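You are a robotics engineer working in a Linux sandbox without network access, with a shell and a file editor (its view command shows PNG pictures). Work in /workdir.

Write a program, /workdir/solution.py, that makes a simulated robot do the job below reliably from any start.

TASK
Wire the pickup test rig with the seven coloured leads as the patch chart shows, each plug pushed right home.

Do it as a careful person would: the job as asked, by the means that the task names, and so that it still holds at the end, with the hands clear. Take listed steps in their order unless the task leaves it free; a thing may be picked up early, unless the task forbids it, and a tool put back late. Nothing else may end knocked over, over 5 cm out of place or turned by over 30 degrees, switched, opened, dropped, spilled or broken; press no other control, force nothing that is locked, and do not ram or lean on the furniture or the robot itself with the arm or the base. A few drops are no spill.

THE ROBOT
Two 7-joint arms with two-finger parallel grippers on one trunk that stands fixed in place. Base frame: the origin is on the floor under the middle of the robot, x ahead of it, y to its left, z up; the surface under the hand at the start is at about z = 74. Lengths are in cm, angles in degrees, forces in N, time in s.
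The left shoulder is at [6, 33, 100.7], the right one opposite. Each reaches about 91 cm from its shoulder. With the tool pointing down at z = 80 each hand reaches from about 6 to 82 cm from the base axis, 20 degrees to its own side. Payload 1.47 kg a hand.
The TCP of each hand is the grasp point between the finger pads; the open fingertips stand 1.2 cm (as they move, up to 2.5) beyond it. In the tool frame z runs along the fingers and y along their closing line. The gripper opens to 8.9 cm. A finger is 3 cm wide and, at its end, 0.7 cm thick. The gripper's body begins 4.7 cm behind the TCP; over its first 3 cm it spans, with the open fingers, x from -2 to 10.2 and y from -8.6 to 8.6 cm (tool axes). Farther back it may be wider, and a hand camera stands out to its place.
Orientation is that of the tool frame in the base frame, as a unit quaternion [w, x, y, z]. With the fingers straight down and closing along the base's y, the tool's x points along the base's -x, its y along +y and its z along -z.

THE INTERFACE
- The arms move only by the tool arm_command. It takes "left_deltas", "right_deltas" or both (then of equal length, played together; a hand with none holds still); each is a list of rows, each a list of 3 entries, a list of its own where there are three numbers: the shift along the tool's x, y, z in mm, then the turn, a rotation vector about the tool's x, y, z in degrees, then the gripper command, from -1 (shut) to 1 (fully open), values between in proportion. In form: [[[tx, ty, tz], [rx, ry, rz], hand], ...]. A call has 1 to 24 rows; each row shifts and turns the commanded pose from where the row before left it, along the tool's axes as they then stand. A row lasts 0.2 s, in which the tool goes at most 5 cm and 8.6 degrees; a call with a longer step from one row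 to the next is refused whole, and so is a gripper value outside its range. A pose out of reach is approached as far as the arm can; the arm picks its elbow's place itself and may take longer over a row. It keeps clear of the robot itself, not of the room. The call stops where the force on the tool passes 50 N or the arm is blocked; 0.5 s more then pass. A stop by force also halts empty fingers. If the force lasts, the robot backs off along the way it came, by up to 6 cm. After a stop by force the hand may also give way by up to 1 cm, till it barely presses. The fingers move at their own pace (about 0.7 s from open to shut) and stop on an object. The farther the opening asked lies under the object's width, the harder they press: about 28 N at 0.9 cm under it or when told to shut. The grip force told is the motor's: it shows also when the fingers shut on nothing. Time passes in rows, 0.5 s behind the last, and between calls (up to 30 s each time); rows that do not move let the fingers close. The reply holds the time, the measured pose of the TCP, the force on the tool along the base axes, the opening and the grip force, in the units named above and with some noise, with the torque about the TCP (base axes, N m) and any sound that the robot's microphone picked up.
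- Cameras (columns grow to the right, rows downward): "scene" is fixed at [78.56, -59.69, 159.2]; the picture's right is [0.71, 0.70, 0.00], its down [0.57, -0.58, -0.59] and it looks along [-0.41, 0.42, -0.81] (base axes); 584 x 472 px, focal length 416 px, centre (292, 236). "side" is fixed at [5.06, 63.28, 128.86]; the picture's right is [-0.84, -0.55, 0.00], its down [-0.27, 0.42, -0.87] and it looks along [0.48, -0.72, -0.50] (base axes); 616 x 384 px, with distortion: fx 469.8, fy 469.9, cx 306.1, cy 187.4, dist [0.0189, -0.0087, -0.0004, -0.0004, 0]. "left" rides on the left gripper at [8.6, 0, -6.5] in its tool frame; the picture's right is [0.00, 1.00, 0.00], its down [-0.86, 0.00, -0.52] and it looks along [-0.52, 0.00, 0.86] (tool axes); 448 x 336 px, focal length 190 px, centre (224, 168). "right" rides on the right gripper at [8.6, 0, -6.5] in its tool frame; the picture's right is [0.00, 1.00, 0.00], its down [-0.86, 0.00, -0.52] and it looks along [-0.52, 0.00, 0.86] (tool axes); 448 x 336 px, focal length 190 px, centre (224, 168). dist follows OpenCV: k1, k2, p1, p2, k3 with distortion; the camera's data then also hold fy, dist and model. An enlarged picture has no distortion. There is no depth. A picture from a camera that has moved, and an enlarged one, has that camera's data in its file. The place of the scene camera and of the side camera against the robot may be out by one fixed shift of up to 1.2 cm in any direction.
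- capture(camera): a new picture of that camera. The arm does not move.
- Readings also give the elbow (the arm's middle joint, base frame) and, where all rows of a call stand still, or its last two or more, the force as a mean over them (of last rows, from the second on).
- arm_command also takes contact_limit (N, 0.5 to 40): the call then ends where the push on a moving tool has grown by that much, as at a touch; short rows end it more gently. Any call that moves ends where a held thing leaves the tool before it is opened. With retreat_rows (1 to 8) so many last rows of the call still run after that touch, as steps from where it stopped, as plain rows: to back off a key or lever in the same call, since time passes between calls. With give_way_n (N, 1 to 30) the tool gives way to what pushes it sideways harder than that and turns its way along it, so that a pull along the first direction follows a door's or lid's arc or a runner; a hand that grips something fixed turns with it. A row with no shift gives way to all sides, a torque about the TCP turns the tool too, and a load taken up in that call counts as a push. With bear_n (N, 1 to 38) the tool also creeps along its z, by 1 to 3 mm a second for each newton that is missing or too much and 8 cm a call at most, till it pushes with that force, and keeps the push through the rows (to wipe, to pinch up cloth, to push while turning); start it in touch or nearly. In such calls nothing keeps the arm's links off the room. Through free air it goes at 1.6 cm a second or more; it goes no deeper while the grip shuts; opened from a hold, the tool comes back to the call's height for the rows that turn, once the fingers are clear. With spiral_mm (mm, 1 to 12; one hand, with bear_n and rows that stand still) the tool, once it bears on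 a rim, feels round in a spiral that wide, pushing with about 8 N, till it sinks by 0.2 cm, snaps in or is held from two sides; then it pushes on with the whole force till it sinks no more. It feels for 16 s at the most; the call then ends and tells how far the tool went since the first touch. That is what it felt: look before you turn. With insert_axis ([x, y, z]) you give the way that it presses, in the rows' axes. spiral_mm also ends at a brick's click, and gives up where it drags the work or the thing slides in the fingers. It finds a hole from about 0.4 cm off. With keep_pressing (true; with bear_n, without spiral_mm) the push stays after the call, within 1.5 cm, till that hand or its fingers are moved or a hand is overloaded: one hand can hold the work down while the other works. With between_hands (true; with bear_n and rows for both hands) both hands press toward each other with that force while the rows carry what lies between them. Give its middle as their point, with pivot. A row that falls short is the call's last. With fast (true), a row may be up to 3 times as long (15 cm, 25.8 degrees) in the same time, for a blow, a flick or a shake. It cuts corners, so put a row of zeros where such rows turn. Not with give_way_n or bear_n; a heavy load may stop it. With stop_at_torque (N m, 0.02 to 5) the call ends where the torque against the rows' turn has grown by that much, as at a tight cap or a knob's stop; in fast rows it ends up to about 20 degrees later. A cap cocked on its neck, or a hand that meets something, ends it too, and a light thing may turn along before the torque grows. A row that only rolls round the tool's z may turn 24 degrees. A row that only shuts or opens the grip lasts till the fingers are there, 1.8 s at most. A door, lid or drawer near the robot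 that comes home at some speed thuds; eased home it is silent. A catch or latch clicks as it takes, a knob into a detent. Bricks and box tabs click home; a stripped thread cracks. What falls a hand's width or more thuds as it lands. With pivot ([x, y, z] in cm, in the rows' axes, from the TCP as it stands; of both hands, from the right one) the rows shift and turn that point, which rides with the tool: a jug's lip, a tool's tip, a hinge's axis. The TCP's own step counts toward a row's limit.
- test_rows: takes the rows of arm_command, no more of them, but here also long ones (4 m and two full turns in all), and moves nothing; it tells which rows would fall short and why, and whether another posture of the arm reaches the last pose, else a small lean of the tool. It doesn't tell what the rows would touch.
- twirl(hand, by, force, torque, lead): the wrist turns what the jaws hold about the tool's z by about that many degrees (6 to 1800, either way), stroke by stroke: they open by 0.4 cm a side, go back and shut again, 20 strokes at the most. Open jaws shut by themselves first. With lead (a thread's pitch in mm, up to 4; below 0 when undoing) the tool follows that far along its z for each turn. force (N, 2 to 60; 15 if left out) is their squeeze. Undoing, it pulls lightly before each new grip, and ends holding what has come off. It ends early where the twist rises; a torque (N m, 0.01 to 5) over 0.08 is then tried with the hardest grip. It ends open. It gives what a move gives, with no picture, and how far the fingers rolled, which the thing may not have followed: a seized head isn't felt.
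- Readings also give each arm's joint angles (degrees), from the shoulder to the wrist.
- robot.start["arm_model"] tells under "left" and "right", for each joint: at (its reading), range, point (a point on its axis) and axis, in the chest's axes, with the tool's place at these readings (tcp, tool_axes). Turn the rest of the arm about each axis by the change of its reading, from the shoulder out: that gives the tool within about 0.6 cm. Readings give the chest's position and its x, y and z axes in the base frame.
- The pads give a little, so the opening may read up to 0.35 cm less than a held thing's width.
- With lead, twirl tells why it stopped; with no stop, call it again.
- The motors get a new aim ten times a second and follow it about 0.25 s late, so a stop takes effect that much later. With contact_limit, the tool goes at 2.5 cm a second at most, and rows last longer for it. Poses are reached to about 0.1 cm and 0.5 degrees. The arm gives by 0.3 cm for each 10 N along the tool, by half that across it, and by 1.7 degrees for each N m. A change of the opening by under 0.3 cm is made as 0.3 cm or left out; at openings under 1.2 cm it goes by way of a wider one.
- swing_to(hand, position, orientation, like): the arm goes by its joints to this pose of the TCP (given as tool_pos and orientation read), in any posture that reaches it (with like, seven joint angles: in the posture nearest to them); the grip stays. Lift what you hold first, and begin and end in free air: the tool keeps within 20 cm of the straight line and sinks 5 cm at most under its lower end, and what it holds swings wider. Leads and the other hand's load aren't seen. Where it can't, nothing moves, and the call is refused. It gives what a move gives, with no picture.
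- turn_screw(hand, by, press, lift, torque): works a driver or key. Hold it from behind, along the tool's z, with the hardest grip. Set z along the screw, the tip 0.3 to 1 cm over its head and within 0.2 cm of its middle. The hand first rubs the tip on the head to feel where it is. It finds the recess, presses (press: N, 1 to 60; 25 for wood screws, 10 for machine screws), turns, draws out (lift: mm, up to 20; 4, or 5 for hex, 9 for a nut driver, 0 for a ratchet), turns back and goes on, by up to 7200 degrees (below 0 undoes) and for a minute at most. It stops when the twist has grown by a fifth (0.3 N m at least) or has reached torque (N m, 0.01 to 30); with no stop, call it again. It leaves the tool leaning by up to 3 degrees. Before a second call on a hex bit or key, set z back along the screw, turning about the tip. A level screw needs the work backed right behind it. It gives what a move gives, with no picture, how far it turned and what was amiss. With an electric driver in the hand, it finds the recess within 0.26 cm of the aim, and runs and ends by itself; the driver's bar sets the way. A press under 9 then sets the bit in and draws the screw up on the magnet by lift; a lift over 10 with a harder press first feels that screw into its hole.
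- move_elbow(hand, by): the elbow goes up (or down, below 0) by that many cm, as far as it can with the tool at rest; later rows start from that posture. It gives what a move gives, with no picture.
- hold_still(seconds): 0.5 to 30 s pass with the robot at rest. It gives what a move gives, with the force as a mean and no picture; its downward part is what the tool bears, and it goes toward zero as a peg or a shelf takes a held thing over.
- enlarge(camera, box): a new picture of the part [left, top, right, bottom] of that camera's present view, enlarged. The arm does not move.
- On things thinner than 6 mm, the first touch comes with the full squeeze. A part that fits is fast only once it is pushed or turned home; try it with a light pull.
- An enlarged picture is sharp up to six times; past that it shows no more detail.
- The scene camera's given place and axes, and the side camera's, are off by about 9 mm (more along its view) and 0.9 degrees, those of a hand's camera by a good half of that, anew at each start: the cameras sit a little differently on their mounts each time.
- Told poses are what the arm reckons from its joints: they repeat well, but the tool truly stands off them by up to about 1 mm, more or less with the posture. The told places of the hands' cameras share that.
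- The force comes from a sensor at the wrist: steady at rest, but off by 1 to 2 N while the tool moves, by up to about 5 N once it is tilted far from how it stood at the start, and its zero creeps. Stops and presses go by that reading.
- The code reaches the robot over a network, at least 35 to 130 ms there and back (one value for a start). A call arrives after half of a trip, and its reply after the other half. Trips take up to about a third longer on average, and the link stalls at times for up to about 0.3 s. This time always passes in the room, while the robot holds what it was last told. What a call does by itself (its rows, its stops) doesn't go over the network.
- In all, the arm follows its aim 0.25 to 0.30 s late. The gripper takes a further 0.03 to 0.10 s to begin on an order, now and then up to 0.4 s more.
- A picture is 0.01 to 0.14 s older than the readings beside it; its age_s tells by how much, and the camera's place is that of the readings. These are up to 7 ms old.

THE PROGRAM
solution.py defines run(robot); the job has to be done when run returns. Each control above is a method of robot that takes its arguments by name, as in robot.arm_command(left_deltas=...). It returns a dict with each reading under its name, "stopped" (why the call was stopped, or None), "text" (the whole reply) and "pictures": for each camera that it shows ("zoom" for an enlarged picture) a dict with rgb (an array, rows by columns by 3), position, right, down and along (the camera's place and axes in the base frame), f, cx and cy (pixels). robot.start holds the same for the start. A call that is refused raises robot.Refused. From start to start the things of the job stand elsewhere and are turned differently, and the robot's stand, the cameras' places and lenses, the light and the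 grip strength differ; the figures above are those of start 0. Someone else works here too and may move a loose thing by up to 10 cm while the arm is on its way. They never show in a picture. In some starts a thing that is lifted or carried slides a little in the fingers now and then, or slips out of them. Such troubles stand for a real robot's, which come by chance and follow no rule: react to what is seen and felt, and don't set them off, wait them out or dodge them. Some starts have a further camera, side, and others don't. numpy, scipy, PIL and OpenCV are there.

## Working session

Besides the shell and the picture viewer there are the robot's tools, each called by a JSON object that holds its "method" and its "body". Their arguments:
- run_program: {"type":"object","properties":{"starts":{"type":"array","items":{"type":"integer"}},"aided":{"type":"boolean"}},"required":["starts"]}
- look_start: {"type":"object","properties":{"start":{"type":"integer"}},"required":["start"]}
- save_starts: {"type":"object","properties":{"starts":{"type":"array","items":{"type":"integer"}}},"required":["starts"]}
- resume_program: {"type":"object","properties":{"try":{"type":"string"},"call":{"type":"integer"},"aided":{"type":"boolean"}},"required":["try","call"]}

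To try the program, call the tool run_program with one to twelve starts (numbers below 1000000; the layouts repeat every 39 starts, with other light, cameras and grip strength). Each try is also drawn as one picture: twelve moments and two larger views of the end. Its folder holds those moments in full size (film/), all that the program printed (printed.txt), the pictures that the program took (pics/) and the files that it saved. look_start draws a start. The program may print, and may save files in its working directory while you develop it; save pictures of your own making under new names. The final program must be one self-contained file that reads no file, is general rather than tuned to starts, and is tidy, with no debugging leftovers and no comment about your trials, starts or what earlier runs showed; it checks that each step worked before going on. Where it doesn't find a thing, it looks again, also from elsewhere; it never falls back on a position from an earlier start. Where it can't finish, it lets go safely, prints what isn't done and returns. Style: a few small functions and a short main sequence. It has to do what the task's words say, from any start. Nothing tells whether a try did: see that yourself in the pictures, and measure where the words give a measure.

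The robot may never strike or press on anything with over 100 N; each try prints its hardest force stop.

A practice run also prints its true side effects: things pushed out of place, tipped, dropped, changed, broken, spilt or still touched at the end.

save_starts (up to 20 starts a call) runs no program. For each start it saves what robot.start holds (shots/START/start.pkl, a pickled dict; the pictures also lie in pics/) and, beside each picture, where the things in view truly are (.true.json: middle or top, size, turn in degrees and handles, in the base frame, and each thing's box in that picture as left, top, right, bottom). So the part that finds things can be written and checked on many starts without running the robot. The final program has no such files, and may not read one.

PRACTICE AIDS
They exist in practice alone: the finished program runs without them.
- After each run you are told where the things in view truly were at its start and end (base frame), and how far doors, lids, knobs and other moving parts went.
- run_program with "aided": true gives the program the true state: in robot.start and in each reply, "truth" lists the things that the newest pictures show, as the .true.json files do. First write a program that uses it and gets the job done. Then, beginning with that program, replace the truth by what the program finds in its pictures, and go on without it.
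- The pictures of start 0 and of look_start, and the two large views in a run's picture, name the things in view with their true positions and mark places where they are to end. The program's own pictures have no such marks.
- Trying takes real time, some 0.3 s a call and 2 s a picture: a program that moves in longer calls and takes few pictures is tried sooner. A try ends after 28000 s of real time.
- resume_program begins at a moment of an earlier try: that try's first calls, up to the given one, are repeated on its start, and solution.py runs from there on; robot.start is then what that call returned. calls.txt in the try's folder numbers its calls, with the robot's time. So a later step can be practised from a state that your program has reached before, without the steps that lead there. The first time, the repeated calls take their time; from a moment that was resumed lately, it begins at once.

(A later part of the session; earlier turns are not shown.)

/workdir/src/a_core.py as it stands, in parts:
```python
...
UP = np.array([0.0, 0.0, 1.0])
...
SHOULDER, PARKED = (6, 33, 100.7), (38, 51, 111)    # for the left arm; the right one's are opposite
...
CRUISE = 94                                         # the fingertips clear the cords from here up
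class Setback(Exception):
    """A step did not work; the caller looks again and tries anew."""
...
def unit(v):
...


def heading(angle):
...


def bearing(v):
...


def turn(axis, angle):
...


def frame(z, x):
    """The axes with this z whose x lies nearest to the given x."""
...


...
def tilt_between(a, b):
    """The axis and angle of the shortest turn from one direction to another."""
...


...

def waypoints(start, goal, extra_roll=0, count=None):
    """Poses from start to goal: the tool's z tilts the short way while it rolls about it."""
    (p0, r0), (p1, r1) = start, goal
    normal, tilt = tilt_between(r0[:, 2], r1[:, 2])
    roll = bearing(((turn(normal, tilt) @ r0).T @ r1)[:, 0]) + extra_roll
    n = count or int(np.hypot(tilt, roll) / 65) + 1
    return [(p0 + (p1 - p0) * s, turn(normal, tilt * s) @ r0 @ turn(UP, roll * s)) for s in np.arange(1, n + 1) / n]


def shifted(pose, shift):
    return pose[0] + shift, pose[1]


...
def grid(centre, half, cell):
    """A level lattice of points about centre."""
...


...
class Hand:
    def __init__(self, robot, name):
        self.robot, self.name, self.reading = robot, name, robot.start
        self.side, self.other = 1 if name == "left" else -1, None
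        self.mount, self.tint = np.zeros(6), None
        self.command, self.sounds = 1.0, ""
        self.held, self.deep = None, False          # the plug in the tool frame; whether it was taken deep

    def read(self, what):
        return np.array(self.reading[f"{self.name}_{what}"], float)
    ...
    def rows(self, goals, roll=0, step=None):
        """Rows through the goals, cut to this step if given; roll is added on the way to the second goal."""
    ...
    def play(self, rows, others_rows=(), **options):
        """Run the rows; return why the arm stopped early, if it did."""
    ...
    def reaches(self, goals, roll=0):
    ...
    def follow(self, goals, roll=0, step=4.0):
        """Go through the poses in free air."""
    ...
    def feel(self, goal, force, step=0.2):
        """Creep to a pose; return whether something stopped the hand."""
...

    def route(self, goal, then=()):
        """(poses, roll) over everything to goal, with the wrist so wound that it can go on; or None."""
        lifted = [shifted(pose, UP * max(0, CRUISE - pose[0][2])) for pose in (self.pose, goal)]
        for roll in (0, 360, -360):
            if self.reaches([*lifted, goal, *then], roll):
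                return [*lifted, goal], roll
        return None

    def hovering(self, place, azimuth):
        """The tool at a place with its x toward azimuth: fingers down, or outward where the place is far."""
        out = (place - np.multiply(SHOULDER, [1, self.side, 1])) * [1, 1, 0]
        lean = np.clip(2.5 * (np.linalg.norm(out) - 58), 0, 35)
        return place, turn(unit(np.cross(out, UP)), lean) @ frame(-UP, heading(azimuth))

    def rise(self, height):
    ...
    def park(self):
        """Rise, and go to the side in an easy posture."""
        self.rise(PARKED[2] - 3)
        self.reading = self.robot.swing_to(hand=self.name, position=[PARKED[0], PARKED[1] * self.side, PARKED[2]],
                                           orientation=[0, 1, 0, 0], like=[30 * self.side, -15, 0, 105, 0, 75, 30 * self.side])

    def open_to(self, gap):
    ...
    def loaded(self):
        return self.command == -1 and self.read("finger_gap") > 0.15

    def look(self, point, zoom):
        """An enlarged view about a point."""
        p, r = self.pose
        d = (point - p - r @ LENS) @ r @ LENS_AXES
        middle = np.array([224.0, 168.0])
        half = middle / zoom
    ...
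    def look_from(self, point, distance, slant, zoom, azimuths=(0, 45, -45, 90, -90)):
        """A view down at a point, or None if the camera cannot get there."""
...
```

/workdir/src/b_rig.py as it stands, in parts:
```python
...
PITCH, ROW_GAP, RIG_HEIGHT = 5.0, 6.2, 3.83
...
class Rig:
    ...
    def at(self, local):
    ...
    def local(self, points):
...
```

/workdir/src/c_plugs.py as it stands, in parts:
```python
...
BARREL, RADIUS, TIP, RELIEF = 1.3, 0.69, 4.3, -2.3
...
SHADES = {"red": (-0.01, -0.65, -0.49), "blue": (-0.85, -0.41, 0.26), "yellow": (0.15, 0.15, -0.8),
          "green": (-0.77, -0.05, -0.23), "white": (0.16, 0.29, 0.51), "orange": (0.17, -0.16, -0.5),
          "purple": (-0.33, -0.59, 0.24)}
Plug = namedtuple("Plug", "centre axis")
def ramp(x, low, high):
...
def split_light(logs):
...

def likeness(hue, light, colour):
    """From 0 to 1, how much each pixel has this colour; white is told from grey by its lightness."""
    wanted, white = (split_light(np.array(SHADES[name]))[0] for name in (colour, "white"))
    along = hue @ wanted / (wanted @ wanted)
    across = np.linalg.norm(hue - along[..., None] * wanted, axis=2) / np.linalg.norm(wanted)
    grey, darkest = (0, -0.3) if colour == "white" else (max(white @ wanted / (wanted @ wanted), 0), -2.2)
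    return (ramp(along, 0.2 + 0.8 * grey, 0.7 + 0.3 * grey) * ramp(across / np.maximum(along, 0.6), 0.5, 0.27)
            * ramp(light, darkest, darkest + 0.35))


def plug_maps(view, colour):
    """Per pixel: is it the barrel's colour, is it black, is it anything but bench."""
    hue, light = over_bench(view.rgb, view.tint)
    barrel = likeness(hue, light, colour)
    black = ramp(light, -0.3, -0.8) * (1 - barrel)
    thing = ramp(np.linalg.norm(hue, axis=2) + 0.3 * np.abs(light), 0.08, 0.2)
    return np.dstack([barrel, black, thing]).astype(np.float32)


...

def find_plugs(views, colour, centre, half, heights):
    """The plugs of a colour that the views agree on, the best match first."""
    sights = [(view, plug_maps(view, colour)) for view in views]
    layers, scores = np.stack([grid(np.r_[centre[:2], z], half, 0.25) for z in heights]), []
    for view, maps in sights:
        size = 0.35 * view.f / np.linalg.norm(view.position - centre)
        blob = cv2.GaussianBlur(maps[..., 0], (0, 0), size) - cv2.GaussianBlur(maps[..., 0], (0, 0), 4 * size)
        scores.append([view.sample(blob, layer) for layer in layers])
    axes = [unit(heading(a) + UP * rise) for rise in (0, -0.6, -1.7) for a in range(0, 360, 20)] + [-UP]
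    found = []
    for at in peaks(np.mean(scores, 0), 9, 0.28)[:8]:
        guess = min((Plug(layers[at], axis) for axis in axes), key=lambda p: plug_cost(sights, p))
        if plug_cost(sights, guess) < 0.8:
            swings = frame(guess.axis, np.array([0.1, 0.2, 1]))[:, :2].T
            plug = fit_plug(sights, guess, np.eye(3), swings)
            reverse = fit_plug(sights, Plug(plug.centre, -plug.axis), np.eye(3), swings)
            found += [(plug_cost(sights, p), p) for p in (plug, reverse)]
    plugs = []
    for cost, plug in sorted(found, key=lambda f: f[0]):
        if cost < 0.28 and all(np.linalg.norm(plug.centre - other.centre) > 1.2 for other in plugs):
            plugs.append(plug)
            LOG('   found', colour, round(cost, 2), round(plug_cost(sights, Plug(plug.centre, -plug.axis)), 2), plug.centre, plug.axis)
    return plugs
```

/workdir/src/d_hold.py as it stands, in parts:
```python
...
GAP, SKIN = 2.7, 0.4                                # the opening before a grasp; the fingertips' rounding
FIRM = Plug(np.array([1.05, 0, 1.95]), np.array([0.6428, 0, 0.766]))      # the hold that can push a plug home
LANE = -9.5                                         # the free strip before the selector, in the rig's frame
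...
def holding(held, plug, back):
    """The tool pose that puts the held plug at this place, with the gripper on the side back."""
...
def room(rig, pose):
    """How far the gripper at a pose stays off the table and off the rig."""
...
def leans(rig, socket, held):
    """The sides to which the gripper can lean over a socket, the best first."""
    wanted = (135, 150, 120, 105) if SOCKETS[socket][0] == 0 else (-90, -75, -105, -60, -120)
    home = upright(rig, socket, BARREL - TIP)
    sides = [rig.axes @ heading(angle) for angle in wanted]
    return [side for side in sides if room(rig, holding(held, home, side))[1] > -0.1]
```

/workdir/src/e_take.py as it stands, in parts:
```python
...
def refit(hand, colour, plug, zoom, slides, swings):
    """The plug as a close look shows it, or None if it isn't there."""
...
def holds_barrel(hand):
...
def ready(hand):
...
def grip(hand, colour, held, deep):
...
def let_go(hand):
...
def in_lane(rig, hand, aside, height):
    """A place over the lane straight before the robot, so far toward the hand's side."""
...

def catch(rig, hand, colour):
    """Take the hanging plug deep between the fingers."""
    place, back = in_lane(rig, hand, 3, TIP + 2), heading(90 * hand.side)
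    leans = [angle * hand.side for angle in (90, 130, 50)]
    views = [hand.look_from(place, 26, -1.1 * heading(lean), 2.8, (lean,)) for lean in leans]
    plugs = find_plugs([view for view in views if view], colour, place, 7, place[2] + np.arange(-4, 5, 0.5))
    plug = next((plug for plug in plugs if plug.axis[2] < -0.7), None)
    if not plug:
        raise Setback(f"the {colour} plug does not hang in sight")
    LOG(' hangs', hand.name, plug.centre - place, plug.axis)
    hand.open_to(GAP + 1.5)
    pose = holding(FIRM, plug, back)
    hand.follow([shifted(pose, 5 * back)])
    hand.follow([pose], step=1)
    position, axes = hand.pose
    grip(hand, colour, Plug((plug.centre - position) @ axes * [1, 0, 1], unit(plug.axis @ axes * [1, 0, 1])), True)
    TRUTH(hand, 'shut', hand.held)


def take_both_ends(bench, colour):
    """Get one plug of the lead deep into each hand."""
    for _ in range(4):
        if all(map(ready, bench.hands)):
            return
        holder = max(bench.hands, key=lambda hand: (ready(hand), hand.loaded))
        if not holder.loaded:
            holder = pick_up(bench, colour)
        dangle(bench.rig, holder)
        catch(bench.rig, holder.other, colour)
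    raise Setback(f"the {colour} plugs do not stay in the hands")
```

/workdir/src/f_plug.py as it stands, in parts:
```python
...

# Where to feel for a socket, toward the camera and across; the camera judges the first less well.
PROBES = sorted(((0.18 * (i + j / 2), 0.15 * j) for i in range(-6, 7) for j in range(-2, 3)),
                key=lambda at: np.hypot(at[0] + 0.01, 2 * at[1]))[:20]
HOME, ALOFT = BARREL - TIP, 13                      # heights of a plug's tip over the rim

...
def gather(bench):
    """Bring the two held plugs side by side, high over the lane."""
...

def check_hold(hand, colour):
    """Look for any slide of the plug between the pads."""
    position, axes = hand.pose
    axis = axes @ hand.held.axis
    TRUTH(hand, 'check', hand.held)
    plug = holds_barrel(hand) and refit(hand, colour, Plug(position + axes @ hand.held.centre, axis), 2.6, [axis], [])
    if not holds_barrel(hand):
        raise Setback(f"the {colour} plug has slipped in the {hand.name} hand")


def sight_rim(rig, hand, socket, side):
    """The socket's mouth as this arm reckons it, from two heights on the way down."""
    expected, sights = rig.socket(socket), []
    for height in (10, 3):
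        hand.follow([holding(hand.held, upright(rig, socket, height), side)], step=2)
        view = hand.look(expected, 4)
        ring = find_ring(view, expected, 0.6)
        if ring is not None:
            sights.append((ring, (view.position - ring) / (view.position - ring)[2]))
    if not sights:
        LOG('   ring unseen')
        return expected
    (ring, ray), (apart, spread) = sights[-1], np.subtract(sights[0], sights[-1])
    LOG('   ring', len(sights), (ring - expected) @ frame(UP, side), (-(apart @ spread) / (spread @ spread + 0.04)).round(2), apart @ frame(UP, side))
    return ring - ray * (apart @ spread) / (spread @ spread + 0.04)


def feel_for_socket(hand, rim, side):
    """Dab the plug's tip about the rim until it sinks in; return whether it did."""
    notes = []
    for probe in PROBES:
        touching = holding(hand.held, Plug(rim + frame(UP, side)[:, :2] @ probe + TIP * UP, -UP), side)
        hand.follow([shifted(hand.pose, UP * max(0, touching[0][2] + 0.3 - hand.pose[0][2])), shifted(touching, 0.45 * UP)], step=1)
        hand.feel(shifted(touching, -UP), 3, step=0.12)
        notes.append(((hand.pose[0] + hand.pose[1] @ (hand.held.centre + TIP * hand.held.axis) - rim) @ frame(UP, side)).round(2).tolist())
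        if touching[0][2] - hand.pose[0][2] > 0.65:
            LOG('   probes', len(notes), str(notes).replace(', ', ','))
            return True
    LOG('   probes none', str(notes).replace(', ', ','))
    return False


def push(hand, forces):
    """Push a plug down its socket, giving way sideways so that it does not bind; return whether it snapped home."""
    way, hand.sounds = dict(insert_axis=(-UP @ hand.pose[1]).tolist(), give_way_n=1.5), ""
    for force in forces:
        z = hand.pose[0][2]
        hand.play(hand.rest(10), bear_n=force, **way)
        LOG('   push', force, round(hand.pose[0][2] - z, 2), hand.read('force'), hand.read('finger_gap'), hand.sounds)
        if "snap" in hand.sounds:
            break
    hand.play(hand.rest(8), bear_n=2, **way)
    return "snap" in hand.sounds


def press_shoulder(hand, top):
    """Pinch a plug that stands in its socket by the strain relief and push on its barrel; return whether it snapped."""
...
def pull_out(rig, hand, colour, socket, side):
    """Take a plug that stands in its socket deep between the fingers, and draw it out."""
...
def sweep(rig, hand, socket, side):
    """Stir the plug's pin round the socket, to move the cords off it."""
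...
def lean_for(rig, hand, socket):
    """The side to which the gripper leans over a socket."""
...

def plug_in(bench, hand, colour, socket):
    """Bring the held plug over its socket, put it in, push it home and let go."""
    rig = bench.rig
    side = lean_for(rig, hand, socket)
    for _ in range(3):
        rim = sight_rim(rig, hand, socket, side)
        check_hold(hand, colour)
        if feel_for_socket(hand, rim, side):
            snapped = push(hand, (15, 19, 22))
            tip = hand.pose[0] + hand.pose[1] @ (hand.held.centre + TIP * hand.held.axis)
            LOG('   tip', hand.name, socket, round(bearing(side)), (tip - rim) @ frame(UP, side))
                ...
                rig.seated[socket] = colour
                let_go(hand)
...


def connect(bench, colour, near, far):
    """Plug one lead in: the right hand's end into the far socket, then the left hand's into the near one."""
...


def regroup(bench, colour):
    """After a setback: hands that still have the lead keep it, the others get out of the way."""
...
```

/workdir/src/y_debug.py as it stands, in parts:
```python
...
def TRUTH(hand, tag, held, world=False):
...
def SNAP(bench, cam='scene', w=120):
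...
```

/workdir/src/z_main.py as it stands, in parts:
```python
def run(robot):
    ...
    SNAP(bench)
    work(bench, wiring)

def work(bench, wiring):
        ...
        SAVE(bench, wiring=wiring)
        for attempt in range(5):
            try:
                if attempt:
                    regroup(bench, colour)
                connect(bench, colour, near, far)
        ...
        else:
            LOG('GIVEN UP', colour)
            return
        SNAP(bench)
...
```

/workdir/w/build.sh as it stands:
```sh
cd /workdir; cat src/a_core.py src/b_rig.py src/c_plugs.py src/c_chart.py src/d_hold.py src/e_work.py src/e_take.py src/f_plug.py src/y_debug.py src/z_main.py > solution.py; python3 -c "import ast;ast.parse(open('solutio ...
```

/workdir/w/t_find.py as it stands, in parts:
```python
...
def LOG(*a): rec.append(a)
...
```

View /workdir/w/m.png

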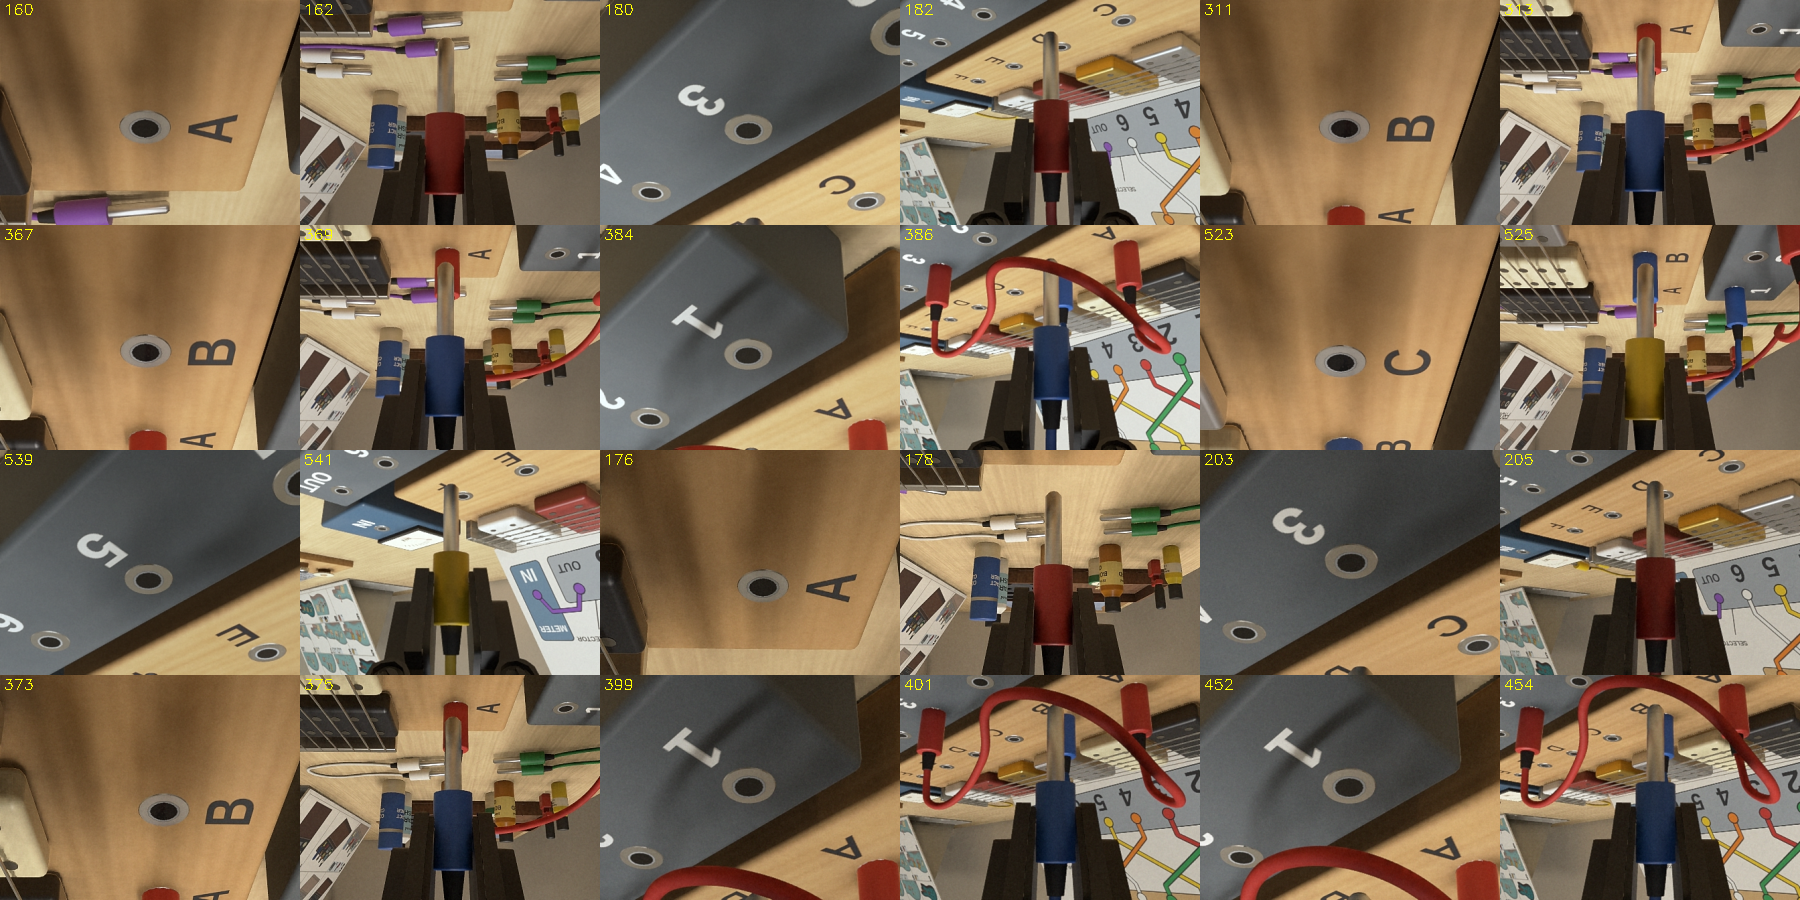

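```bash
cd /workdir && python3 - <<'E'
def sub(p, old, new):
    s=open(p).read(); assert old in s, (p, old); open(p,'w').write(s.replace(old,new))
def between(p, a, b, new):
    s=open(p).read(); i=s.index(a); j=s.index(b,i) if b else len(s); open(p,'w').write(s[:i]+new+s[j:])
A='src/a_core.py'
between(A,'def waypoints','def shifted','''def roll_between(r0, r1):
    """The turn about the tool's z that is left once that axis has tilted the short way."""
    return bearing(((turn(*tilt_between(r0[:, 2], r1[:, 2])) @ r0).T @ r1)[:, 0])


def waypoints(start, goal, extra_roll=0, count=None):
    """Poses from start to goal: the tool's z tilts the short way while it rolls about it."""
    (p0, r0), (p1, r1) = start, goal
    (normal, tilt), roll = tilt_between(r0[:, 2], r1[:, 2]), roll_between(r0, r1) + extra_roll
    n = count or int(np.hypot(tilt, roll) / 65) + 1
    return [(p0 + (p1 - p0) * s, turn(normal, tilt * s) @ r0 @ turn(UP, roll * s)) for s in np.arange(1, n + 1) / n]


''')
between(A,'    def route(','    def hovering','''    def route(self, goal, then=()):
        """(poses, roll) over everything to goal, with the wrist least wound; or None."""
        position, axes = self.pose
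        lifted = [shifted(pose, UP * max(0, CRUISE - pose[0][2])) for pose in (self.pose, goal)]
        swing = bearing(goal[0] - self.shoulder) - bearing(position - self.shoulder)
        wound = self.side * self.read("joint angles")[6] - roll_between(axes, goal[1]) - swing
        for roll in sorted((0, 360, -360), key=lambda roll: abs(wound - roll)):
            if abs(wound - roll) < 205 and self.reaches([*lifted, goal, *then], roll):
                return [*lifted, goal], roll
        return None

''')
sub(A,'out = (place - np.multiply(SHOULDER, [1, self.side, 1])) * [1, 1, 0]','out = (place - self.shoulder) * [1, 1, 0]')
sub(A,'''        self.mount, self.tint = np.zeros(6), None
''','''        self.shoulder = np.multiply(SHOULDER, [1, self.side, 1])
        self.mount, self.tint = np.zeros(6), None
''')
sub(A,'''        self.held, self.deep = None, False          # the plug in the tool frame; whether it was taken deep
''','''        self.held, self.deep = None, False          # the plug in the tool frame; whether it was taken deep
        self.misses = [np.array([-0.13, 0, 0])]     # where sockets were felt, from where they were seen
''')
sub(A,'like=[30 * self.side, -15, 0, 105, 0, 75, 30 * self.side])','like=[-30, -20, 0, 114, 0, 87, -30])')
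sub(A,'''        return self.command == -1 and self.read("finger_gap") > 0.15
''','''        return self.command == -1 and self.read("finger_gap") > 0.15

    @property
    def plug(self):
        position, axes = self.pose
        return Plug(position + axes @ self.held.centre, axes @ self.held.axis)
''')
C='src/c_plugs.py'
between(C,'def likeness','def plug_maps','''def likeness(hue, light, colour):
    """From 0 to 1, how much each pixel has this colour; white is told from grey by its lightness."""
    wanted, white = (split_light(np.array(SHADES[name]))[0] for name in (colour, "white"))
    along = hue @ wanted / (wanted @ wanted)
    shades = unit([wanted, wanted - 0.7 * white])   # lit from above, and lit by the bench
    across = np.sqrt(np.maximum(np.sum(hue ** 2, 2) - np.max(hue @ shades.T, 2) ** 2, 0) / (wanted @ wanted))
    grey, darkest = (0, -0.3) if colour == "white" else (max(white @ wanted / (wanted @ wanted), 0), -2.2)
    return (ramp(along, 0.2 + 0.8 * grey, 0.7 + 0.3 * grey) * ramp(across / np.maximum(along, 0.6), 0.5, 0.27)
            * ramp(light, darkest, darkest + 0.35))


''')
sub('src/d_hold.py','(135, 150, 120, 105)','(120, 135, 105, 150)')
T='src/e_take.py'
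between(T,'def catch(','def take_both_ends','''def catch(rig, hand, colour):
    """Take the hanging plug deep between the fingers."""
    place = in_lane(rig, hand, 2.5, TIP + 2)
    leans = [angle * hand.side for angle in (90, 130, 50)]
    views = [hand.look_from(place, 26, -1.1 * heading(lean), 2.8, (lean,)) for lean in leans]
    plugs = find_plugs([view for view in views if view], colour, place, 7, place[2] + np.arange(-4, 5, 0.5))
    for plug, lean in product([plug for plug in plugs if plug.axis[2] < -0.7], (90, 110, 130, 150)):
        back = heading(lean * hand.side)
        pose = holding(FIRM, plug, back)
        way = [shifted(pose, 5 * back), pose]
        if min(room(rig, way[0]) + room(rig, pose)) > 1.2 and hand.reaches(way):
            LOG(' hangs', hand.name, plug.centre - place, plug.axis, lean)
            hand.open_to(GAP + 1.5)
            hand.follow(way[:1])
            hand.follow(way[1:], step=1)
            position, axes = hand.pose
            grip(hand, colour, Plug((plug.centre - position) @ axes * [1, 0, 1], unit(plug.axis @ axes * [1, 0, 1])), True)
            TRUTH(hand, 'shut', hand.held)
            return
    raise Setback(f"the {colour} plug does not hang free")


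''')
P='src/f_plug.py'
between(P,'# Where to feel','HOME, ALOFT','')
between(P,'def check_hold','def sight_rim','''def tip_of(hand):
    return hand.plug.centre + TIP * hand.plug.axis


def check_hold(hand, colour):
    """Look how far the plug has slid between the pads."""
    TRUTH(hand, 'check', hand.held)
    plug = holds_barrel(hand) and refit(hand, colour, hand.plug, 2.6, [hand.plug.axis], [])
    if plug:
        hand.held = Plug((plug.centre - hand.pose[0]) @ hand.pose[1], hand.held.axis)
        hand.deep = (hand.held.centre - FIRM.centre) @ FIRM.axis < 0.8


''')
between(P,'def feel_for_socket','def push','''def likeliest_spot(expected, dabs):
    """Where the socket most likely is: a dab on its mouth goes deeper than one beside it, and one in its middle enters."""
    spots = grid(expected, (0.9, 0.5), 0.03).reshape(-1, 3)
    doubt = np.sum(((spots - expected)[:, :2] / [0.25, 0.14]) ** 2, 1)
    if dabs:
        apart = np.linalg.norm((spots[:, None] - dabs)[..., :2], axis=2)
        levels = np.array(dabs)[:, 2] + 0.3 * ramp(apart, 0.35, 0.05)
        misfit = (levels - np.median(levels, 1, keepdims=True)) / 0.1
        doubt += np.sum(2 * np.log1p(misfit ** 2) + 5 * ramp(apart, 0.2, 0.08), 1)
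    return spots[doubt.argmin()]


def feel_for_socket(hand, rim, side):
    """Dab the plug's tip about the rim until it sinks in; return whether it did."""
    axes, dabs = frame(UP, side), []
    for _ in range(12):
        spot = rim + axes @ likeliest_spot(np.mean(hand.misses[-3:], 0), dabs)
        touching = holding(hand.held, Plug(spot + TIP * UP, -UP), side)
        hand.follow([shifted(hand.pose, UP * max(0, touching[0][2] + 0.3 - hand.pose[0][2])), shifted(touching, 0.45 * UP)], step=1)
        hand.feel(shifted(touching, -1.3 * UP), 6, step=0.15)
        dabs.append((tip_of(hand) - rim) @ axes)
        if dabs[-1][2] < -0.85:
            hand.misses.append(dabs[-1] * [1, 1, 0])
            LOG('   probes', len(dabs), str(np.round(dabs, 2).tolist()).replace(', ', ','))
            return True
    LOG('   probes none', str(np.round(dabs, 2).tolist()).replace(', ', ','))
    return False


''')
between(P,'def plug_in','def connect','''def drive_home(hand, colour, rim):
    """Push an entered plug till it snaps, by its shoulder if it slides in the fingers; return whether it did."""
    if push(hand, (15, 19, 23, 27)):
        return True
    check_hold(hand, colour)
    top = hand.plug.centre + BARREL * UP
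    return tip_of(hand)[2] < rim[2] - 1.5 and press_shoulder(hand, np.r_[top[:2], max(top[2], rim[2] + 2 * BARREL + 0.6)])


def plug_in(bench, hand, colour, socket):
    """Bring the held plug over its socket, put it in, push it home and let go."""
    rig = bench.rig
    side = lean_for(rig, hand, socket)
    for _ in range(3):
        rim = sight_rim(rig, hand, socket, side)
        check_hold(hand, colour)
        if not ready(hand):
            break
        if feel_for_socket(hand, rim, side) and drive_home(hand, colour, rim):
            LOG('   tip', hand.name, socket, round(bearing(side)), (tip_of(hand) - rim) @ frame(UP, side), hand.read('joint angles').round())
            rig.seated[socket] = colour
            let_go(hand)
            hand.park()
            return
        hand.look(rim + UP, 2.5)
        SNAP(bench)
        if not holds_barrel(hand):
            pull_out(rig, hand, colour, socket, side)
        hand.follow([shifted(hand.pose, UP * (rim[2] + 1 - tip_of(hand)[2]))], step=0.4)
        sweep(rig, hand, socket, side)
    hand.deep = False
    raise Setback(f"the {colour} plug does not go into socket {socket}")


''')
between(P,'def regroup',None,'''def lay_down(bench):
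    """Put what the hands hold on the lane before them, and let go of it."""
    rig = bench.rig
    for hand in sorted(bench.hands, key=lambda hand: -hand.pose[0][2]):
        if hand.loaded:
            _, y, z = rig.local(hand.pose[0])
            hand.play(hand.rows([(rig.at([LANE, y, height]), hand.pose[1]) for height in (max(z, 12), 4)], step=2))
    for hand in bench.hands:
        hand.open_to(GAP)


def regroup(bench, colour, afresh=False):
    """After a setback: hands that still have the lead keep it, unless all is begun afresh; the others get out of the way."""
    for hand in bench.hands:
        if hand.command == -1:
            bench.places[colour] = bench.rig.at([LANE / 2, bench.rig.local(hand.pose[0])[1], -RIG_HEIGHT])
    if afresh:
        lay_down(bench)
    for hand in bench.hands:
        if not hand.loaded:
            let_go(hand)
            hand.park()
    if all(hand.loaded for hand in bench.hands):
        for hand in bench.hands:
            hand.rise(bench.rig.origin[2] + TIP + ALOFT)
        gather(bench)
''')
M='src/z_main.py'
sub(M,"regroup(bench, colour)","regroup(bench, colour, attempt == 2)")
sub(M,"range(5)","range(4)")
sub(M,"    work(bench, wiring)\n","    k = 2 + int(rig.origin[1] * 1000) % 4\n    work(bench, (wiring + wiring)[k:k + 2])\n")
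sub(M,"""            LOG('GIVEN UP', colour)
            return""","""            LOG('GIVEN UP', colour)
            regroup(bench, colour, True)""")
E
sh w/build.sh; python3 w/t_hang.py; cd w; head -30 t_find.py
```

```text
[48.47 -3.   80.3 ] {'left': array([ 0.14,  0.05, -0.19]), 'right': array([ 0.16,  0.05, -0.22])}
   found green 0.22 0.26 [47.84 -3.1  79.93] [-0.04  0.1  -0.99]
[Plug(centre=array([47.84, -3.1 , 79.93]), axis=array([-0.04,  0.1 , -0.99]))]
[230 166] [56 93 45] [-0.28  0.32 -0.05] -0.8850875 [189. 160. 122.]
[222 162] [ 59 105  52] [-0.32  0.34 -0.02] -0.85149336 [203. 174. 130.]
[234 171] [55 94 46] [-0.28  0.33 -0.05] -0.94352245 [189. 158. 120.]
(array([-0.42,  0.3 ,  0.12]), array([-0.35]))
from col import *
import col as C
rec=[]
def LOG(*a): rec.append(a)
C.LOG=LOG
cols=sys.argv[1:] or list(SHADES)
for s,D in data():
    T=truth(s);rig=Rig(*D['rigright']);out=''
    for h,c in(('left',[3,16,-3.1]),('right',[3,-46,-3.1])):
        tint=np.median(split_light(log_image(D['home'+h][0]['rgb']))[0].reshape(-1,3),0)
        vs=[View(p,D['mount'+h],tint) for p in D['home'+h]]
        for col in cols:
            rec.clear();F=find_plugs(vs,col,rig.at(c),(24,16),rig.table+np.arange(.7,7,.5))
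            if F:out+=' '+h[0]+'/'+col[:2]+':'
            for r,p in zip(rec,F):
                e=[(np.linalg.norm(p.centre-c_),np.degrees(np.arccos(p.axis@a))) for cc,c_,a in T if cc==col]
                e=min(e) if e else (9,0)
                out+='%.2f/%.2f'%r[2:4]+('(%.1f,%.0f) '%e if e[0]<2 else '[%.1f] '%p.centre[2])
    print(s,out)
```

```bash
cd /workdir && cat > w/ed.py <<'E'
def sub(p, old, new):
    p='/workdir/src/'+p; s=open(p).read(); assert old in s, (p, old); open(p,'w').write(s.replace(old,new))
def between(p, a, b, new):
    p='/workdir/src/'+p; s=open(p).read(); i=s.index(a); j=s.index(b,i) if b else len(s); open(p,'w').write(s[:i]+new+s[j:])
E
python3 - <<'E'
exec(open('/workdir/w/ed.py').read())
sub('c_plugs.py','def find_plugs(views, colour, centre, half, heights):','def find_plugs(views, colour, centre, half, heights, worst=0.28):')
sub('c_plugs.py','if cost < 0.28 and','if cost < worst and')
sub('c_plugs.py','for cost, plug in sorted(found, key=lambda f: f[0]):\n','for cost, plug in sorted(found, key=lambda f: f[0]):\n')
sub('e_take.py','place[2] + np.arange(-4, 5, 0.5))','place[2] + np.arange(-4, 5, 0.5), 0.45)')
E
cat > w/lg.sh <<'E'
cd /workdir; for d in runs/$1_*; do echo "#### $d"; grep -v "${2:-found\|TRUTH\|refit\|SAVED\|chart\|ring 2\|push.*snap\|push 15\|^\[}" $d/log.txt | sed 's/array//g; s/  */ /g' | cut -c1-${3:-170}; done
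E
sh w/build.sh
```

```text
(no output)
```

{"method": "run_program", "body": {"starts": [40,41,42,43,44,45,46,47], "aided": true}}

```text
start 40: the program ran to its end; ended at 463 s after 309 calls; force stops 0; side effects: none; picture: runs/038_start40/film.png
truly, at the start (base frame, cm): green patch lead middle [42.8, 20.2, 74.3]; green plug middle [51.3, 25.4, 74.7], turned -71.0 degrees; green plug middle [52.7, 21.5, 74.7], turned -71.0 degrees; red patch lead middle [40.7, 11.9, 74.3]; red plug middle [50.4, 14.1, 74.7], turned -90.0 degrees; red plug middle [50.5, 9.9, 74.7], turned -90.0 degrees; white patch lead middle [74.0, 27.2, 74.3]; white plug middle [64.1, 27.5, 74.7], turned 100.0 degrees; white plug middle [64.8, 23.4, 74.7], turned 100.0 degrees; purple patch lead middle [82.4, 11.9, 74.3]; purple plug middle [72.7, 13.8, 74.7], turned 91.0 degrees; purple plug middle [72.7, 9.6, 74.7], turned 91.0 degrees; blue patch lead middle [37.3, -37.7, 74.3]; blue plug middle [44.9, -31.2, 74.7], turned -62.0 degrees; blue plug middle [46.9, -34.9, 74.7], turned -62.0 degrees; orange patch lead middle [43.3, -48.8, 74.3]
truly, at the end (base frame, cm): green patch lead middle [59.7, -3.6, 83.2]; green plug middle [59.2, -11.2, 78.1], turned 165.0 degrees; green plug middle [53.0, -1.2, 78.1], turned 42.0 degrees; red patch lead middle [40.7, 11.9, 74.3]; red plug middle [50.4, 14.1, 74.7], turned -90.0 degrees; red plug middle [50.5, 9.9, 74.7], turned -90.0 degrees; white patch lead middle [74.0, 27.2, 74.3]; white plug middle [64.1, 27.5, 74.7], turned 100.0 degrees; white plug middle [64.8, 23.4, 74.7], turned 100.0 degrees; purple patch lead middle [82.4, 11.9, 74.3]; purple plug middle [72.7, 13.8, 74.7], turned 91.0 degrees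; purple plug middle [72.7, 9.6, 74.7], turned 91.0 degrees; blue patch lead middle [37.3, -37.7, 74.3]; blue plug middle [44.9, -31.2, 74.7], turned -62.0 degrees; blue plug middle [46.9, -34.9, 74.7], turned -62.0 degrees; orange patch lead middle [43.3, -48.8, 74.3]

start 41: the program ran to its end; ended at 515 s after 342 calls; force stops 0; side effects: none; picture: runs/038_start41/film.png
truly, at the start (base frame, cm): green patch lead middle [39.1, 20.5, 74.3]; green plug middle [49.0, 20.3, 74.7], turned -104.0 degrees; green plug middle [48.0, 16.2, 74.7], turned -104.0 degrees; red patch lead middle [31.2, 2.0, 74.2]; red plug middle [38.9, 8.3, 74.7], turned -63.0 degrees; red plug middle [40.8, 4.6, 74.7], turned -63.0 degrees; white patch lead middle [68.9, 23.9, 74.3]; white plug middle [59.4, 20.9, 74.7], turned 120.0 degrees; white plug middle [61.5, 17.2, 74.7], turned 120.0 degrees; purple patch lead middle [67.6, 6.7, 74.3]; purple plug middle [59.0, 11.6, 74.7], turned 72.0 degrees; purple plug middle [57.8, 7.7, 74.7], turned 72.0 degrees; blue patch lead middle [33.3, -47.7, 74.3]; blue plug middle [42.5, -44.1, 74.7], turned -81.0 degrees; blue plug middle [43.2, -48.2, 74.7], turned -81.0 degrees; orange patch lead middle [50.8, -58.5, 74.3]
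truly, at the end (base frame, cm): green patch lead middle [39.1, 20.5, 74.3]; green plug middle [49.0, 20.3, 74.7], turned -104.0 degrees; green plug middle [48.0, 16.2, 74.7], turned -104.0 degrees; red patch lead middle [31.2, 2.0, 74.2]; red plug middle [38.9, 8.3, 74.7], turned -63.0 degrees; red plug middle [40.8, 4.6, 74.7], turned -64.0 degrees; white patch lead middle [68.9, 23.9, 74.3]; white plug middle [59.4, 20.9, 74.7], turned 120.0 degrees; white plug middle [61.5, 17.2, 74.7], turned 120.0 degrees; purple patch lead middle [54.0, -30.0, 84.0]; purple plug middle [48.0, -31.3, 78.1], turned 38.0 degrees; purple plug middle [54.2, -35.9, 78.1], turned 170.0 degrees; blue patch lead middle [33.3, -47.7, 74.3]; blue plug middle [42.5, -44.1, 74.7], turned -81.0 degrees; blue plug middle [43.2, -48.2, 74.7], turned -81.0 degrees; orange patch lead middle [47.8, -23.7, 83.9]

start 42: the program ran to its end; ended at 525 s after 358 calls; force stops 0; side effects: none; picture: runs/038_start42/film.png
truly, at the start (base frame, cm): green patch lead middle [39.8, 27.3, 74.3]; green plug middle [49.2, 30.6, 74.7], turned -83.0 degrees; green plug middle [49.7, 26.4, 74.7], turned -83.0 degrees; red patch lead middle [34.0, 4.5, 74.1]; red plug middle [41.1, 11.5, 74.7], turned -58.0 degrees; red plug middle [43.4, 7.9, 74.7], turned -58.0 degrees; white patch lead middle [70.3, 28.3, 74.3]; white plug middle [61.2, 32.2, 74.7], turned 78.0 degrees; white plug middle [60.4, 28.1, 74.7], turned 78.0 degrees; purple patch lead middle [80.7, 15.1, 74.3]; purple plug middle [72.5, 20.7, 74.7], turned 68.0 degrees; purple plug middle [70.9, 16.8, 74.7], turned 68.0 degrees; blue patch lead middle [40.0, -35.9, 74.3]; blue plug middle [49.5, -32.8, 74.7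], turned -84.0 degrees; blue plug middle [49.9, -37.0, 74.7], turned -84.0 degrees; orange patch lead middle [56.4, -44.3, 74.3]
truly, at the end (base frame, cm): green patch lead middle [39.8, 27.3, 74.3]; green plug middle [49.2, 30.6, 74.7], turned -83.0 degrees; green plug middle [49.7, 26.4, 74.7], turned -83.0 degrees; red patch lead middle [33.9, 4.6, 74.1]; red plug middle [41.2, 11.4, 74.7], turned -58.0 degrees; red plug middle [42.3, 9.1, 74.7], turned -48.0 degrees; white patch lead middle [43.5, 4.4, 74.8]; white plug middle [36.6, -3.7, 74.7], turned 155.0 degrees; white plug middle [43.8, -5.3, 74.7], turned 157.0 degrees; purple patch lead middle [80.7, 15.1, 74.3]; purple plug middle [72.5, 20.7, 74.7], turned 68.0 degrees; purple plug middle [70.9, 16.8, 74.7], turned 68.0 degrees; blue patch lead middle [40.0, -35.9, 74.3]; blue plug middle [49.5, -32.8, 74.7], turned -84.0 degrees; blue plug middle [49.9, -37.0, 74.7], turned -84.0 degrees; orange patch lead middle [59.5, -9.7, 85.5]

start 43: the program ran to its end; ended at 559 s after 356 calls; force stops 0; side effects: none; picture: runs/038_start43/film.png
truly, at the start (base frame, cm): green patch lead middle [34.0, 31.9, 74.3]; green plug middle [41.9, 37.9, 74.7], turned -65.0 degrees; green plug middle [43.7, 34.1, 74.7], turned -65.0 degrees; red patch lead middle [34.7, 19.1, 74.3]; red plug middle [43.5, 23.7, 74.7], turned -75.0 degrees; red plug middle [44.6, 19.6, 74.7], turned -75.0 degrees; white patch lead middle [64.4, 32.2, 74.3]; white plug middle [56.3, 37.8, 74.7], turned 67.0 degrees; white plug middle [54.7, 33.9, 74.7], turned 67.0 degrees; purple patch lead middle [66.8, 24.0, 74.3]; purple plug middle [57.9, 28.4, 74.7], turned 76.0 degrees; purple plug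 middle [56.9, 24.3, 74.7], turned 76.0 degrees; blue patch lead middle [32.0, -36.3, 74.3]; blue plug middle [39.2, -29.3, 74.7], turned -58.0 degrees; blue plug middle [41.4, -32.9, 74.7], turned -58.0 degrees; orange patch lead middle [44.2, -45.7, 74.3]
truly, at the end (base frame, cm): green patch lead middle [34.0, 31.9, 74.3]; green plug middle [41.9, 37.9, 74.7], turned -65.0 degrees; green plug middle [43.7, 34.1, 74.7], turned -65.0 degrees; red patch lead middle [34.7, 19.1, 74.3]; red plug middle [43.5, 23.7, 74.7], turned -75.0 degrees; red plug middle [44.6, 19.6, 74.7], turned -75.0 degrees; white patch lead middle [37.1, 5.1, 74.4]; white plug middle [31.2, -3.8, 74.7], turned 160.0 degrees; white plug middle [38.9, -4.6, 74.7], turned 169.0 degrees; purple patch lead middle [66.8, 24.0, 74.3]; purple plug middle [57.9, 28.4, 74.7], turned 76.0 degrees; purple plug middle [56.9, 24.3, 74.7], turned 76.0 degrees; blue patch lead middle [32.0, -36.3, 74.3]; blue plug middle [39.2, -29.3, 74.7], turned -58.0 degrees; blue plug middle [41.4, -32.9, 74.7], turned -58.0 degrees; orange patch lead middle [54.1, -5.2, 86.1]

start 44: the program crashed; ended at 33 s after 25 calls; force stops 0; side effects: none; picture: runs/038_start44/film.png
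truly, at the start (base frame, cm): green patch lead middle [23.3, 34.5, 74.0]; green plug middle [30.9, 40.9, 74.7], turned -63.0 degrees; green plug middle [32.8, 37.2, 74.7], turned -63.0 degrees; red patch lead middle [26.1, 27.4, 74.3]; red plug middle [36.0, 28.5, 74.7], turned -96.0 degrees; red plug middle [35.6, 24.3, 74.7], turned -96.0 degrees; white patch lead middle [65.5, 42.4, 74.3]; white plug middle [55.6, 41.7, 74.7], turned 106.0 degrees; white plug middle [56.7, 37.7, 74.7], turned 106.0 degrees; purple patch lead middle [61.9, 32.5, 74.3]; purple plug middle [52.0, 31.8, 74.7], turned 106.0 degrees; purple plug middle [53.2, 27.7, 74.7], turned 106.0 degrees; blue patch lead middle [35.0, -30.5, 74.4]; blue plug middle [43.0, -24.2, 74.7], turned -62.0 degrees; blue plug middle [44.3, -28.0, 74.7], turned -63.0 degrees; orange patch lead middle [32.4, -36.2, 74.4]
truly, at the end (base frame, cm): green patch lead middle [23.3, 34.5, 74.0]; green plug middle [30.9, 40.9, 74.7], turned -63.0 degrees; green plug middle [32.8, 37.2, 74.7], turned -63.0 degrees; red patch lead middle [26.1, 27.4, 74.3]; red plug middle [36.0, 28.5, 74.7], turned -96.0 degrees; red plug middle [35.6, 24.3, 74.7], turned -96.0 degrees; white patch lead middle [65.5, 42.4, 74.3]; white plug middle [55.6, 41.7, 74.7], turned 106.0 degrees; white plug middle [56.7, 37.7, 74.7], turned 106.0 degrees; purple patch lead middle [61.9, 32.5, 74.3]; purple plug middle [52.0, 31.8, 74.7], turned 106.0 degrees; purple plug middle [53.2, 27.7, 74.7], turned 106.0 degrees; blue patch lead middle [35.0, -30.5, 74.4]; blue plug middle [43.0, -24.2, 74.7], turned -62.0 degrees; blue plug middle [44.3, -28.0, 74.7], turned -63.0 degrees; orange patch lead middle [32.4, -36.2, 74.4]
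Traceback (most recent call last):
  File "solution.py", line 1148, in run
    calibrate(bench, bench.left, rig)
    ~~~~~~~~~^^^^^^^^^^^^^^^^^^^^^^^^
  File "solution.py", line 687, in calibrate
    hand.mount, rig = fit_mount(views, rig)
                      ~~~~~~~~~^^^^^^^^^^^^
  File "solution.py", line 351, in fit_mount
    raise Setback("too few views of the sockets")
<run_path>.Setback: too few views of the sockets

start 45: the program ran to its end; ended at 516 s after 359 calls; force stops 2, the hardest at 58 N; side effects: none; picture: runs/038_start45/film.png
truly, at the start (base frame, cm): green patch lead middle [30.3, 35.7, 74.3]; green plug middle [40.2, 34.7, 74.7], turned -108.0 degrees; green plug middle [38.8, 30.7, 74.7], turned -108.0 degrees; red patch lead middle [25.9, 24.7, 74.2]; red plug middle [35.8, 25.8, 74.7], turned -96.0 degrees; red plug middle [35.4, 21.7, 74.7], turned -96.0 degrees; white patch lead middle [66.8, 38.0, 74.3]; white plug middle [56.8, 38.2, 74.7], turned 101.0 degrees; white plug middle [57.6, 34.1, 74.7], turned 101.0 degrees; purple patch lead middle [63.4, 22.0, 74.3]; purple plug middle [54.4, 26.4, 74.7], turned 75.0 degrees; purple plug middle [53.5, 22.4, 74.7], turned 74.0 degrees; blue patch lead middle [22.9, -19.1, 74.0]; blue plug middle [32.8, -19.5, 74.7], turned -104.0 degrees; blue plug middle [31.8, -23.6, 74.7], turned -104.0 degrees; orange patch lead middle [27.3, -41.2, 74.3]
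truly, at the end (base frame, cm): green patch lead middle [30.3, 35.7, 74.3]; green plug middle [40.2, 34.7, 74.7], turned -108.0 degrees; green plug middle [38.8, 30.7, 74.7], turned -108.0 degrees; red patch lead middle [25.9, 24.7, 74.2]; red plug middle [35.8, 25.8, 74.7], turned -96.0 degrees; red plug middle [35.4, 21.7, 74.7], turned -96.0 degrees; white patch lead middle [33.3, -5.8, 74.4]; white plug middle [38.0, 3.0, 74.7], turned -10.0 degrees; white plug middle [32.8, 4.1, 74.7], turned -17.0 degrees; purple patch lead middle [63.4, 22.0, 74.3]; purple plug middle [54.4, 26.4, 74.7], turned 75.0 degrees; purple plug middle [53.5, 22.4, 74.7], turned 74.0 degrees; blue patch lead middle [22.9, -19.1, 74.0]; blue plug middle [32.8, -19.5, 74.7], turned -104.0 degrees; blue plug middle [31.8, -23.6, 74.7], turned -104.0 degrees; orange patch lead middle [49.0, -5.3, 86.3]

start 46: the program ran to its end; ended at 505 s after 339 calls; force stops 0; side effects: none; picture: runs/038_start46/film.png
truly, at the start (base frame, cm): green patch lead middle [29.8, 27.5, 74.2]; green plug middle [37.3, 34.1, 74.7], turned -61.0 degrees; green plug middle [39.3, 30.4, 74.7], turned -61.0 degrees; red patch lead middle [38.4, 25.5, 74.3]; red plug middle [48.2, 28.1, 74.7], turned -97.0 degrees; red plug middle [47.7, 23.9, 74.7], turned -97.0 degrees; white patch lead middle [59.3, 39.3, 74.3]; white plug middle [49.3, 38.9, 74.7], turned 109.0 degrees; white plug middle [50.6, 35.0, 74.7], turned 108.0 degrees; purple patch lead middle [66.9, 22.2, 74.3]; purple plug middle [57.8, 26.2, 74.7], turned 78.0 degrees; purple plug middle [57.0, 22.1, 74.7], turned 78.0 degrees; blue patch lead middle [28.6, -20.2, 74.1]; blue plug middle [38.3, -22.3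, 74.7], turned -114.0 degrees; blue plug middle [36.6, -26.1, 74.7], turned -114.0 degrees; orange patch lead middle [37.8, -44.0, 74.3]
truly, at the end (base frame, cm): green patch lead middle [48.6, 2.1, 85.7]; green plug middle [48.0, 8.8, 78.1], turned 22.0 degrees; green plug middle [54.2, -1.2, 78.1], turned -166.0 degrees; red patch lead middle [38.4, 25.5, 74.3]; red plug middle [48.2, 28.1, 74.7], turned -97.0 degrees; red plug middle [47.7, 23.9, 74.7], turned -97.0 degrees; white patch lead middle [59.3, 39.3, 74.3]; white plug middle [49.3, 38.9, 74.7], turned 109.0 degrees; white plug middle [50.6, 35.0, 74.7], turned 108.0 degrees; purple patch lead middle [66.9, 22.2, 74.3]; purple plug middle [57.8, 26.2, 74.7], turned 78.0 degrees; purple plug middle [57.0, 22.1, 74.7], turned 78.0 degrees; blue patch lead middle [28.6, -20.2, 74.1]; blue plug middle [38.3, -22.3, 74.7], turned -114.0 degrees; blue plug middle [36.6, -26.1, 74.7], turned -114.0 degrees; orange patch lead middle [37.8, -44.0, 74.3]

start 47: the program ran to its end; ended at 491 s after 319 calls; force stops 0; side effects: none; picture: runs/038_start47/film.png
truly, at the start (base frame, cm): green patch lead middle [39.4, 22.4, 74.3]; green plug middle [48.9, 25.6, 74.7], turned -83.0 degrees; green plug middle [49.3, 21.5, 74.7], turned -83.0 degrees; red patch lead middle [42.4, 7.4, 74.3]; red plug middle [49.7, 14.2, 74.7], turned -59.0 degrees; red plug middle [51.9, 10.6, 74.7], turned -59.0 degrees; white patch lead middle [67.5, 23.9, 74.3]; white plug middle [57.8, 26.0, 74.7], turned 90.0 degrees; white plug middle [57.8, 21.8, 74.7], turned 90.0 degrees; purple patch lead middle [69.8, 17.9, 74.3]; purple plug middle [59.9, 18.1, 74.7], turned 101.0 degrees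; purple plug middle [60.7, 14.0, 74.7], turned 101.0 degrees; blue patch lead middle [34.9, -33.2, 74.2]; blue plug middle [44.8, -34.6, 74.7], turned -110.0 degrees; blue plug middle [43.4, -38.5, 74.7], turned -110.0 degrees; orange patch lead middle [44.0, -53.5, 74.3]
truly, at the end (base frame, cm): green patch lead middle [59.6, -3.8, 84.3]; green plug middle [59.2, -11.2, 78.1], turned 170.0 degrees; green plug middle [53.0, -1.2, 78.1], turned 35.0 degrees; red patch lead middle [42.4, 7.4, 74.3]; red plug middle [49.7, 14.2, 74.7], turned -59.0 degrees; red plug middle [51.9, 10.6, 74.7], turned -59.0 degrees; white patch lead middle [43.1, -6.4, 74.3]; white plug middle [48.3, 1.9, 74.7], turned -11.0 degrees; white plug middle [43.3, 3.8, 74.8], turned -18.0 degrees; purple patch lead middle [69.8, 17.9, 74.3]; purple plug middle [59.9, 18.1, 74.7], turned 101.0 degrees; purple plug middle [60.7, 14.0, 74.7], turned 101.0 degrees; blue patch lead middle [34.9, -33.2, 74.2]; blue plug middle [44.8, -34.6, 74.7], turned -110.0 degrees; blue plug middle [43.4, -38.5, 74.7], turned -110.0 degrees; orange patch lead middle [44.0, -53.5, 74.3]
```

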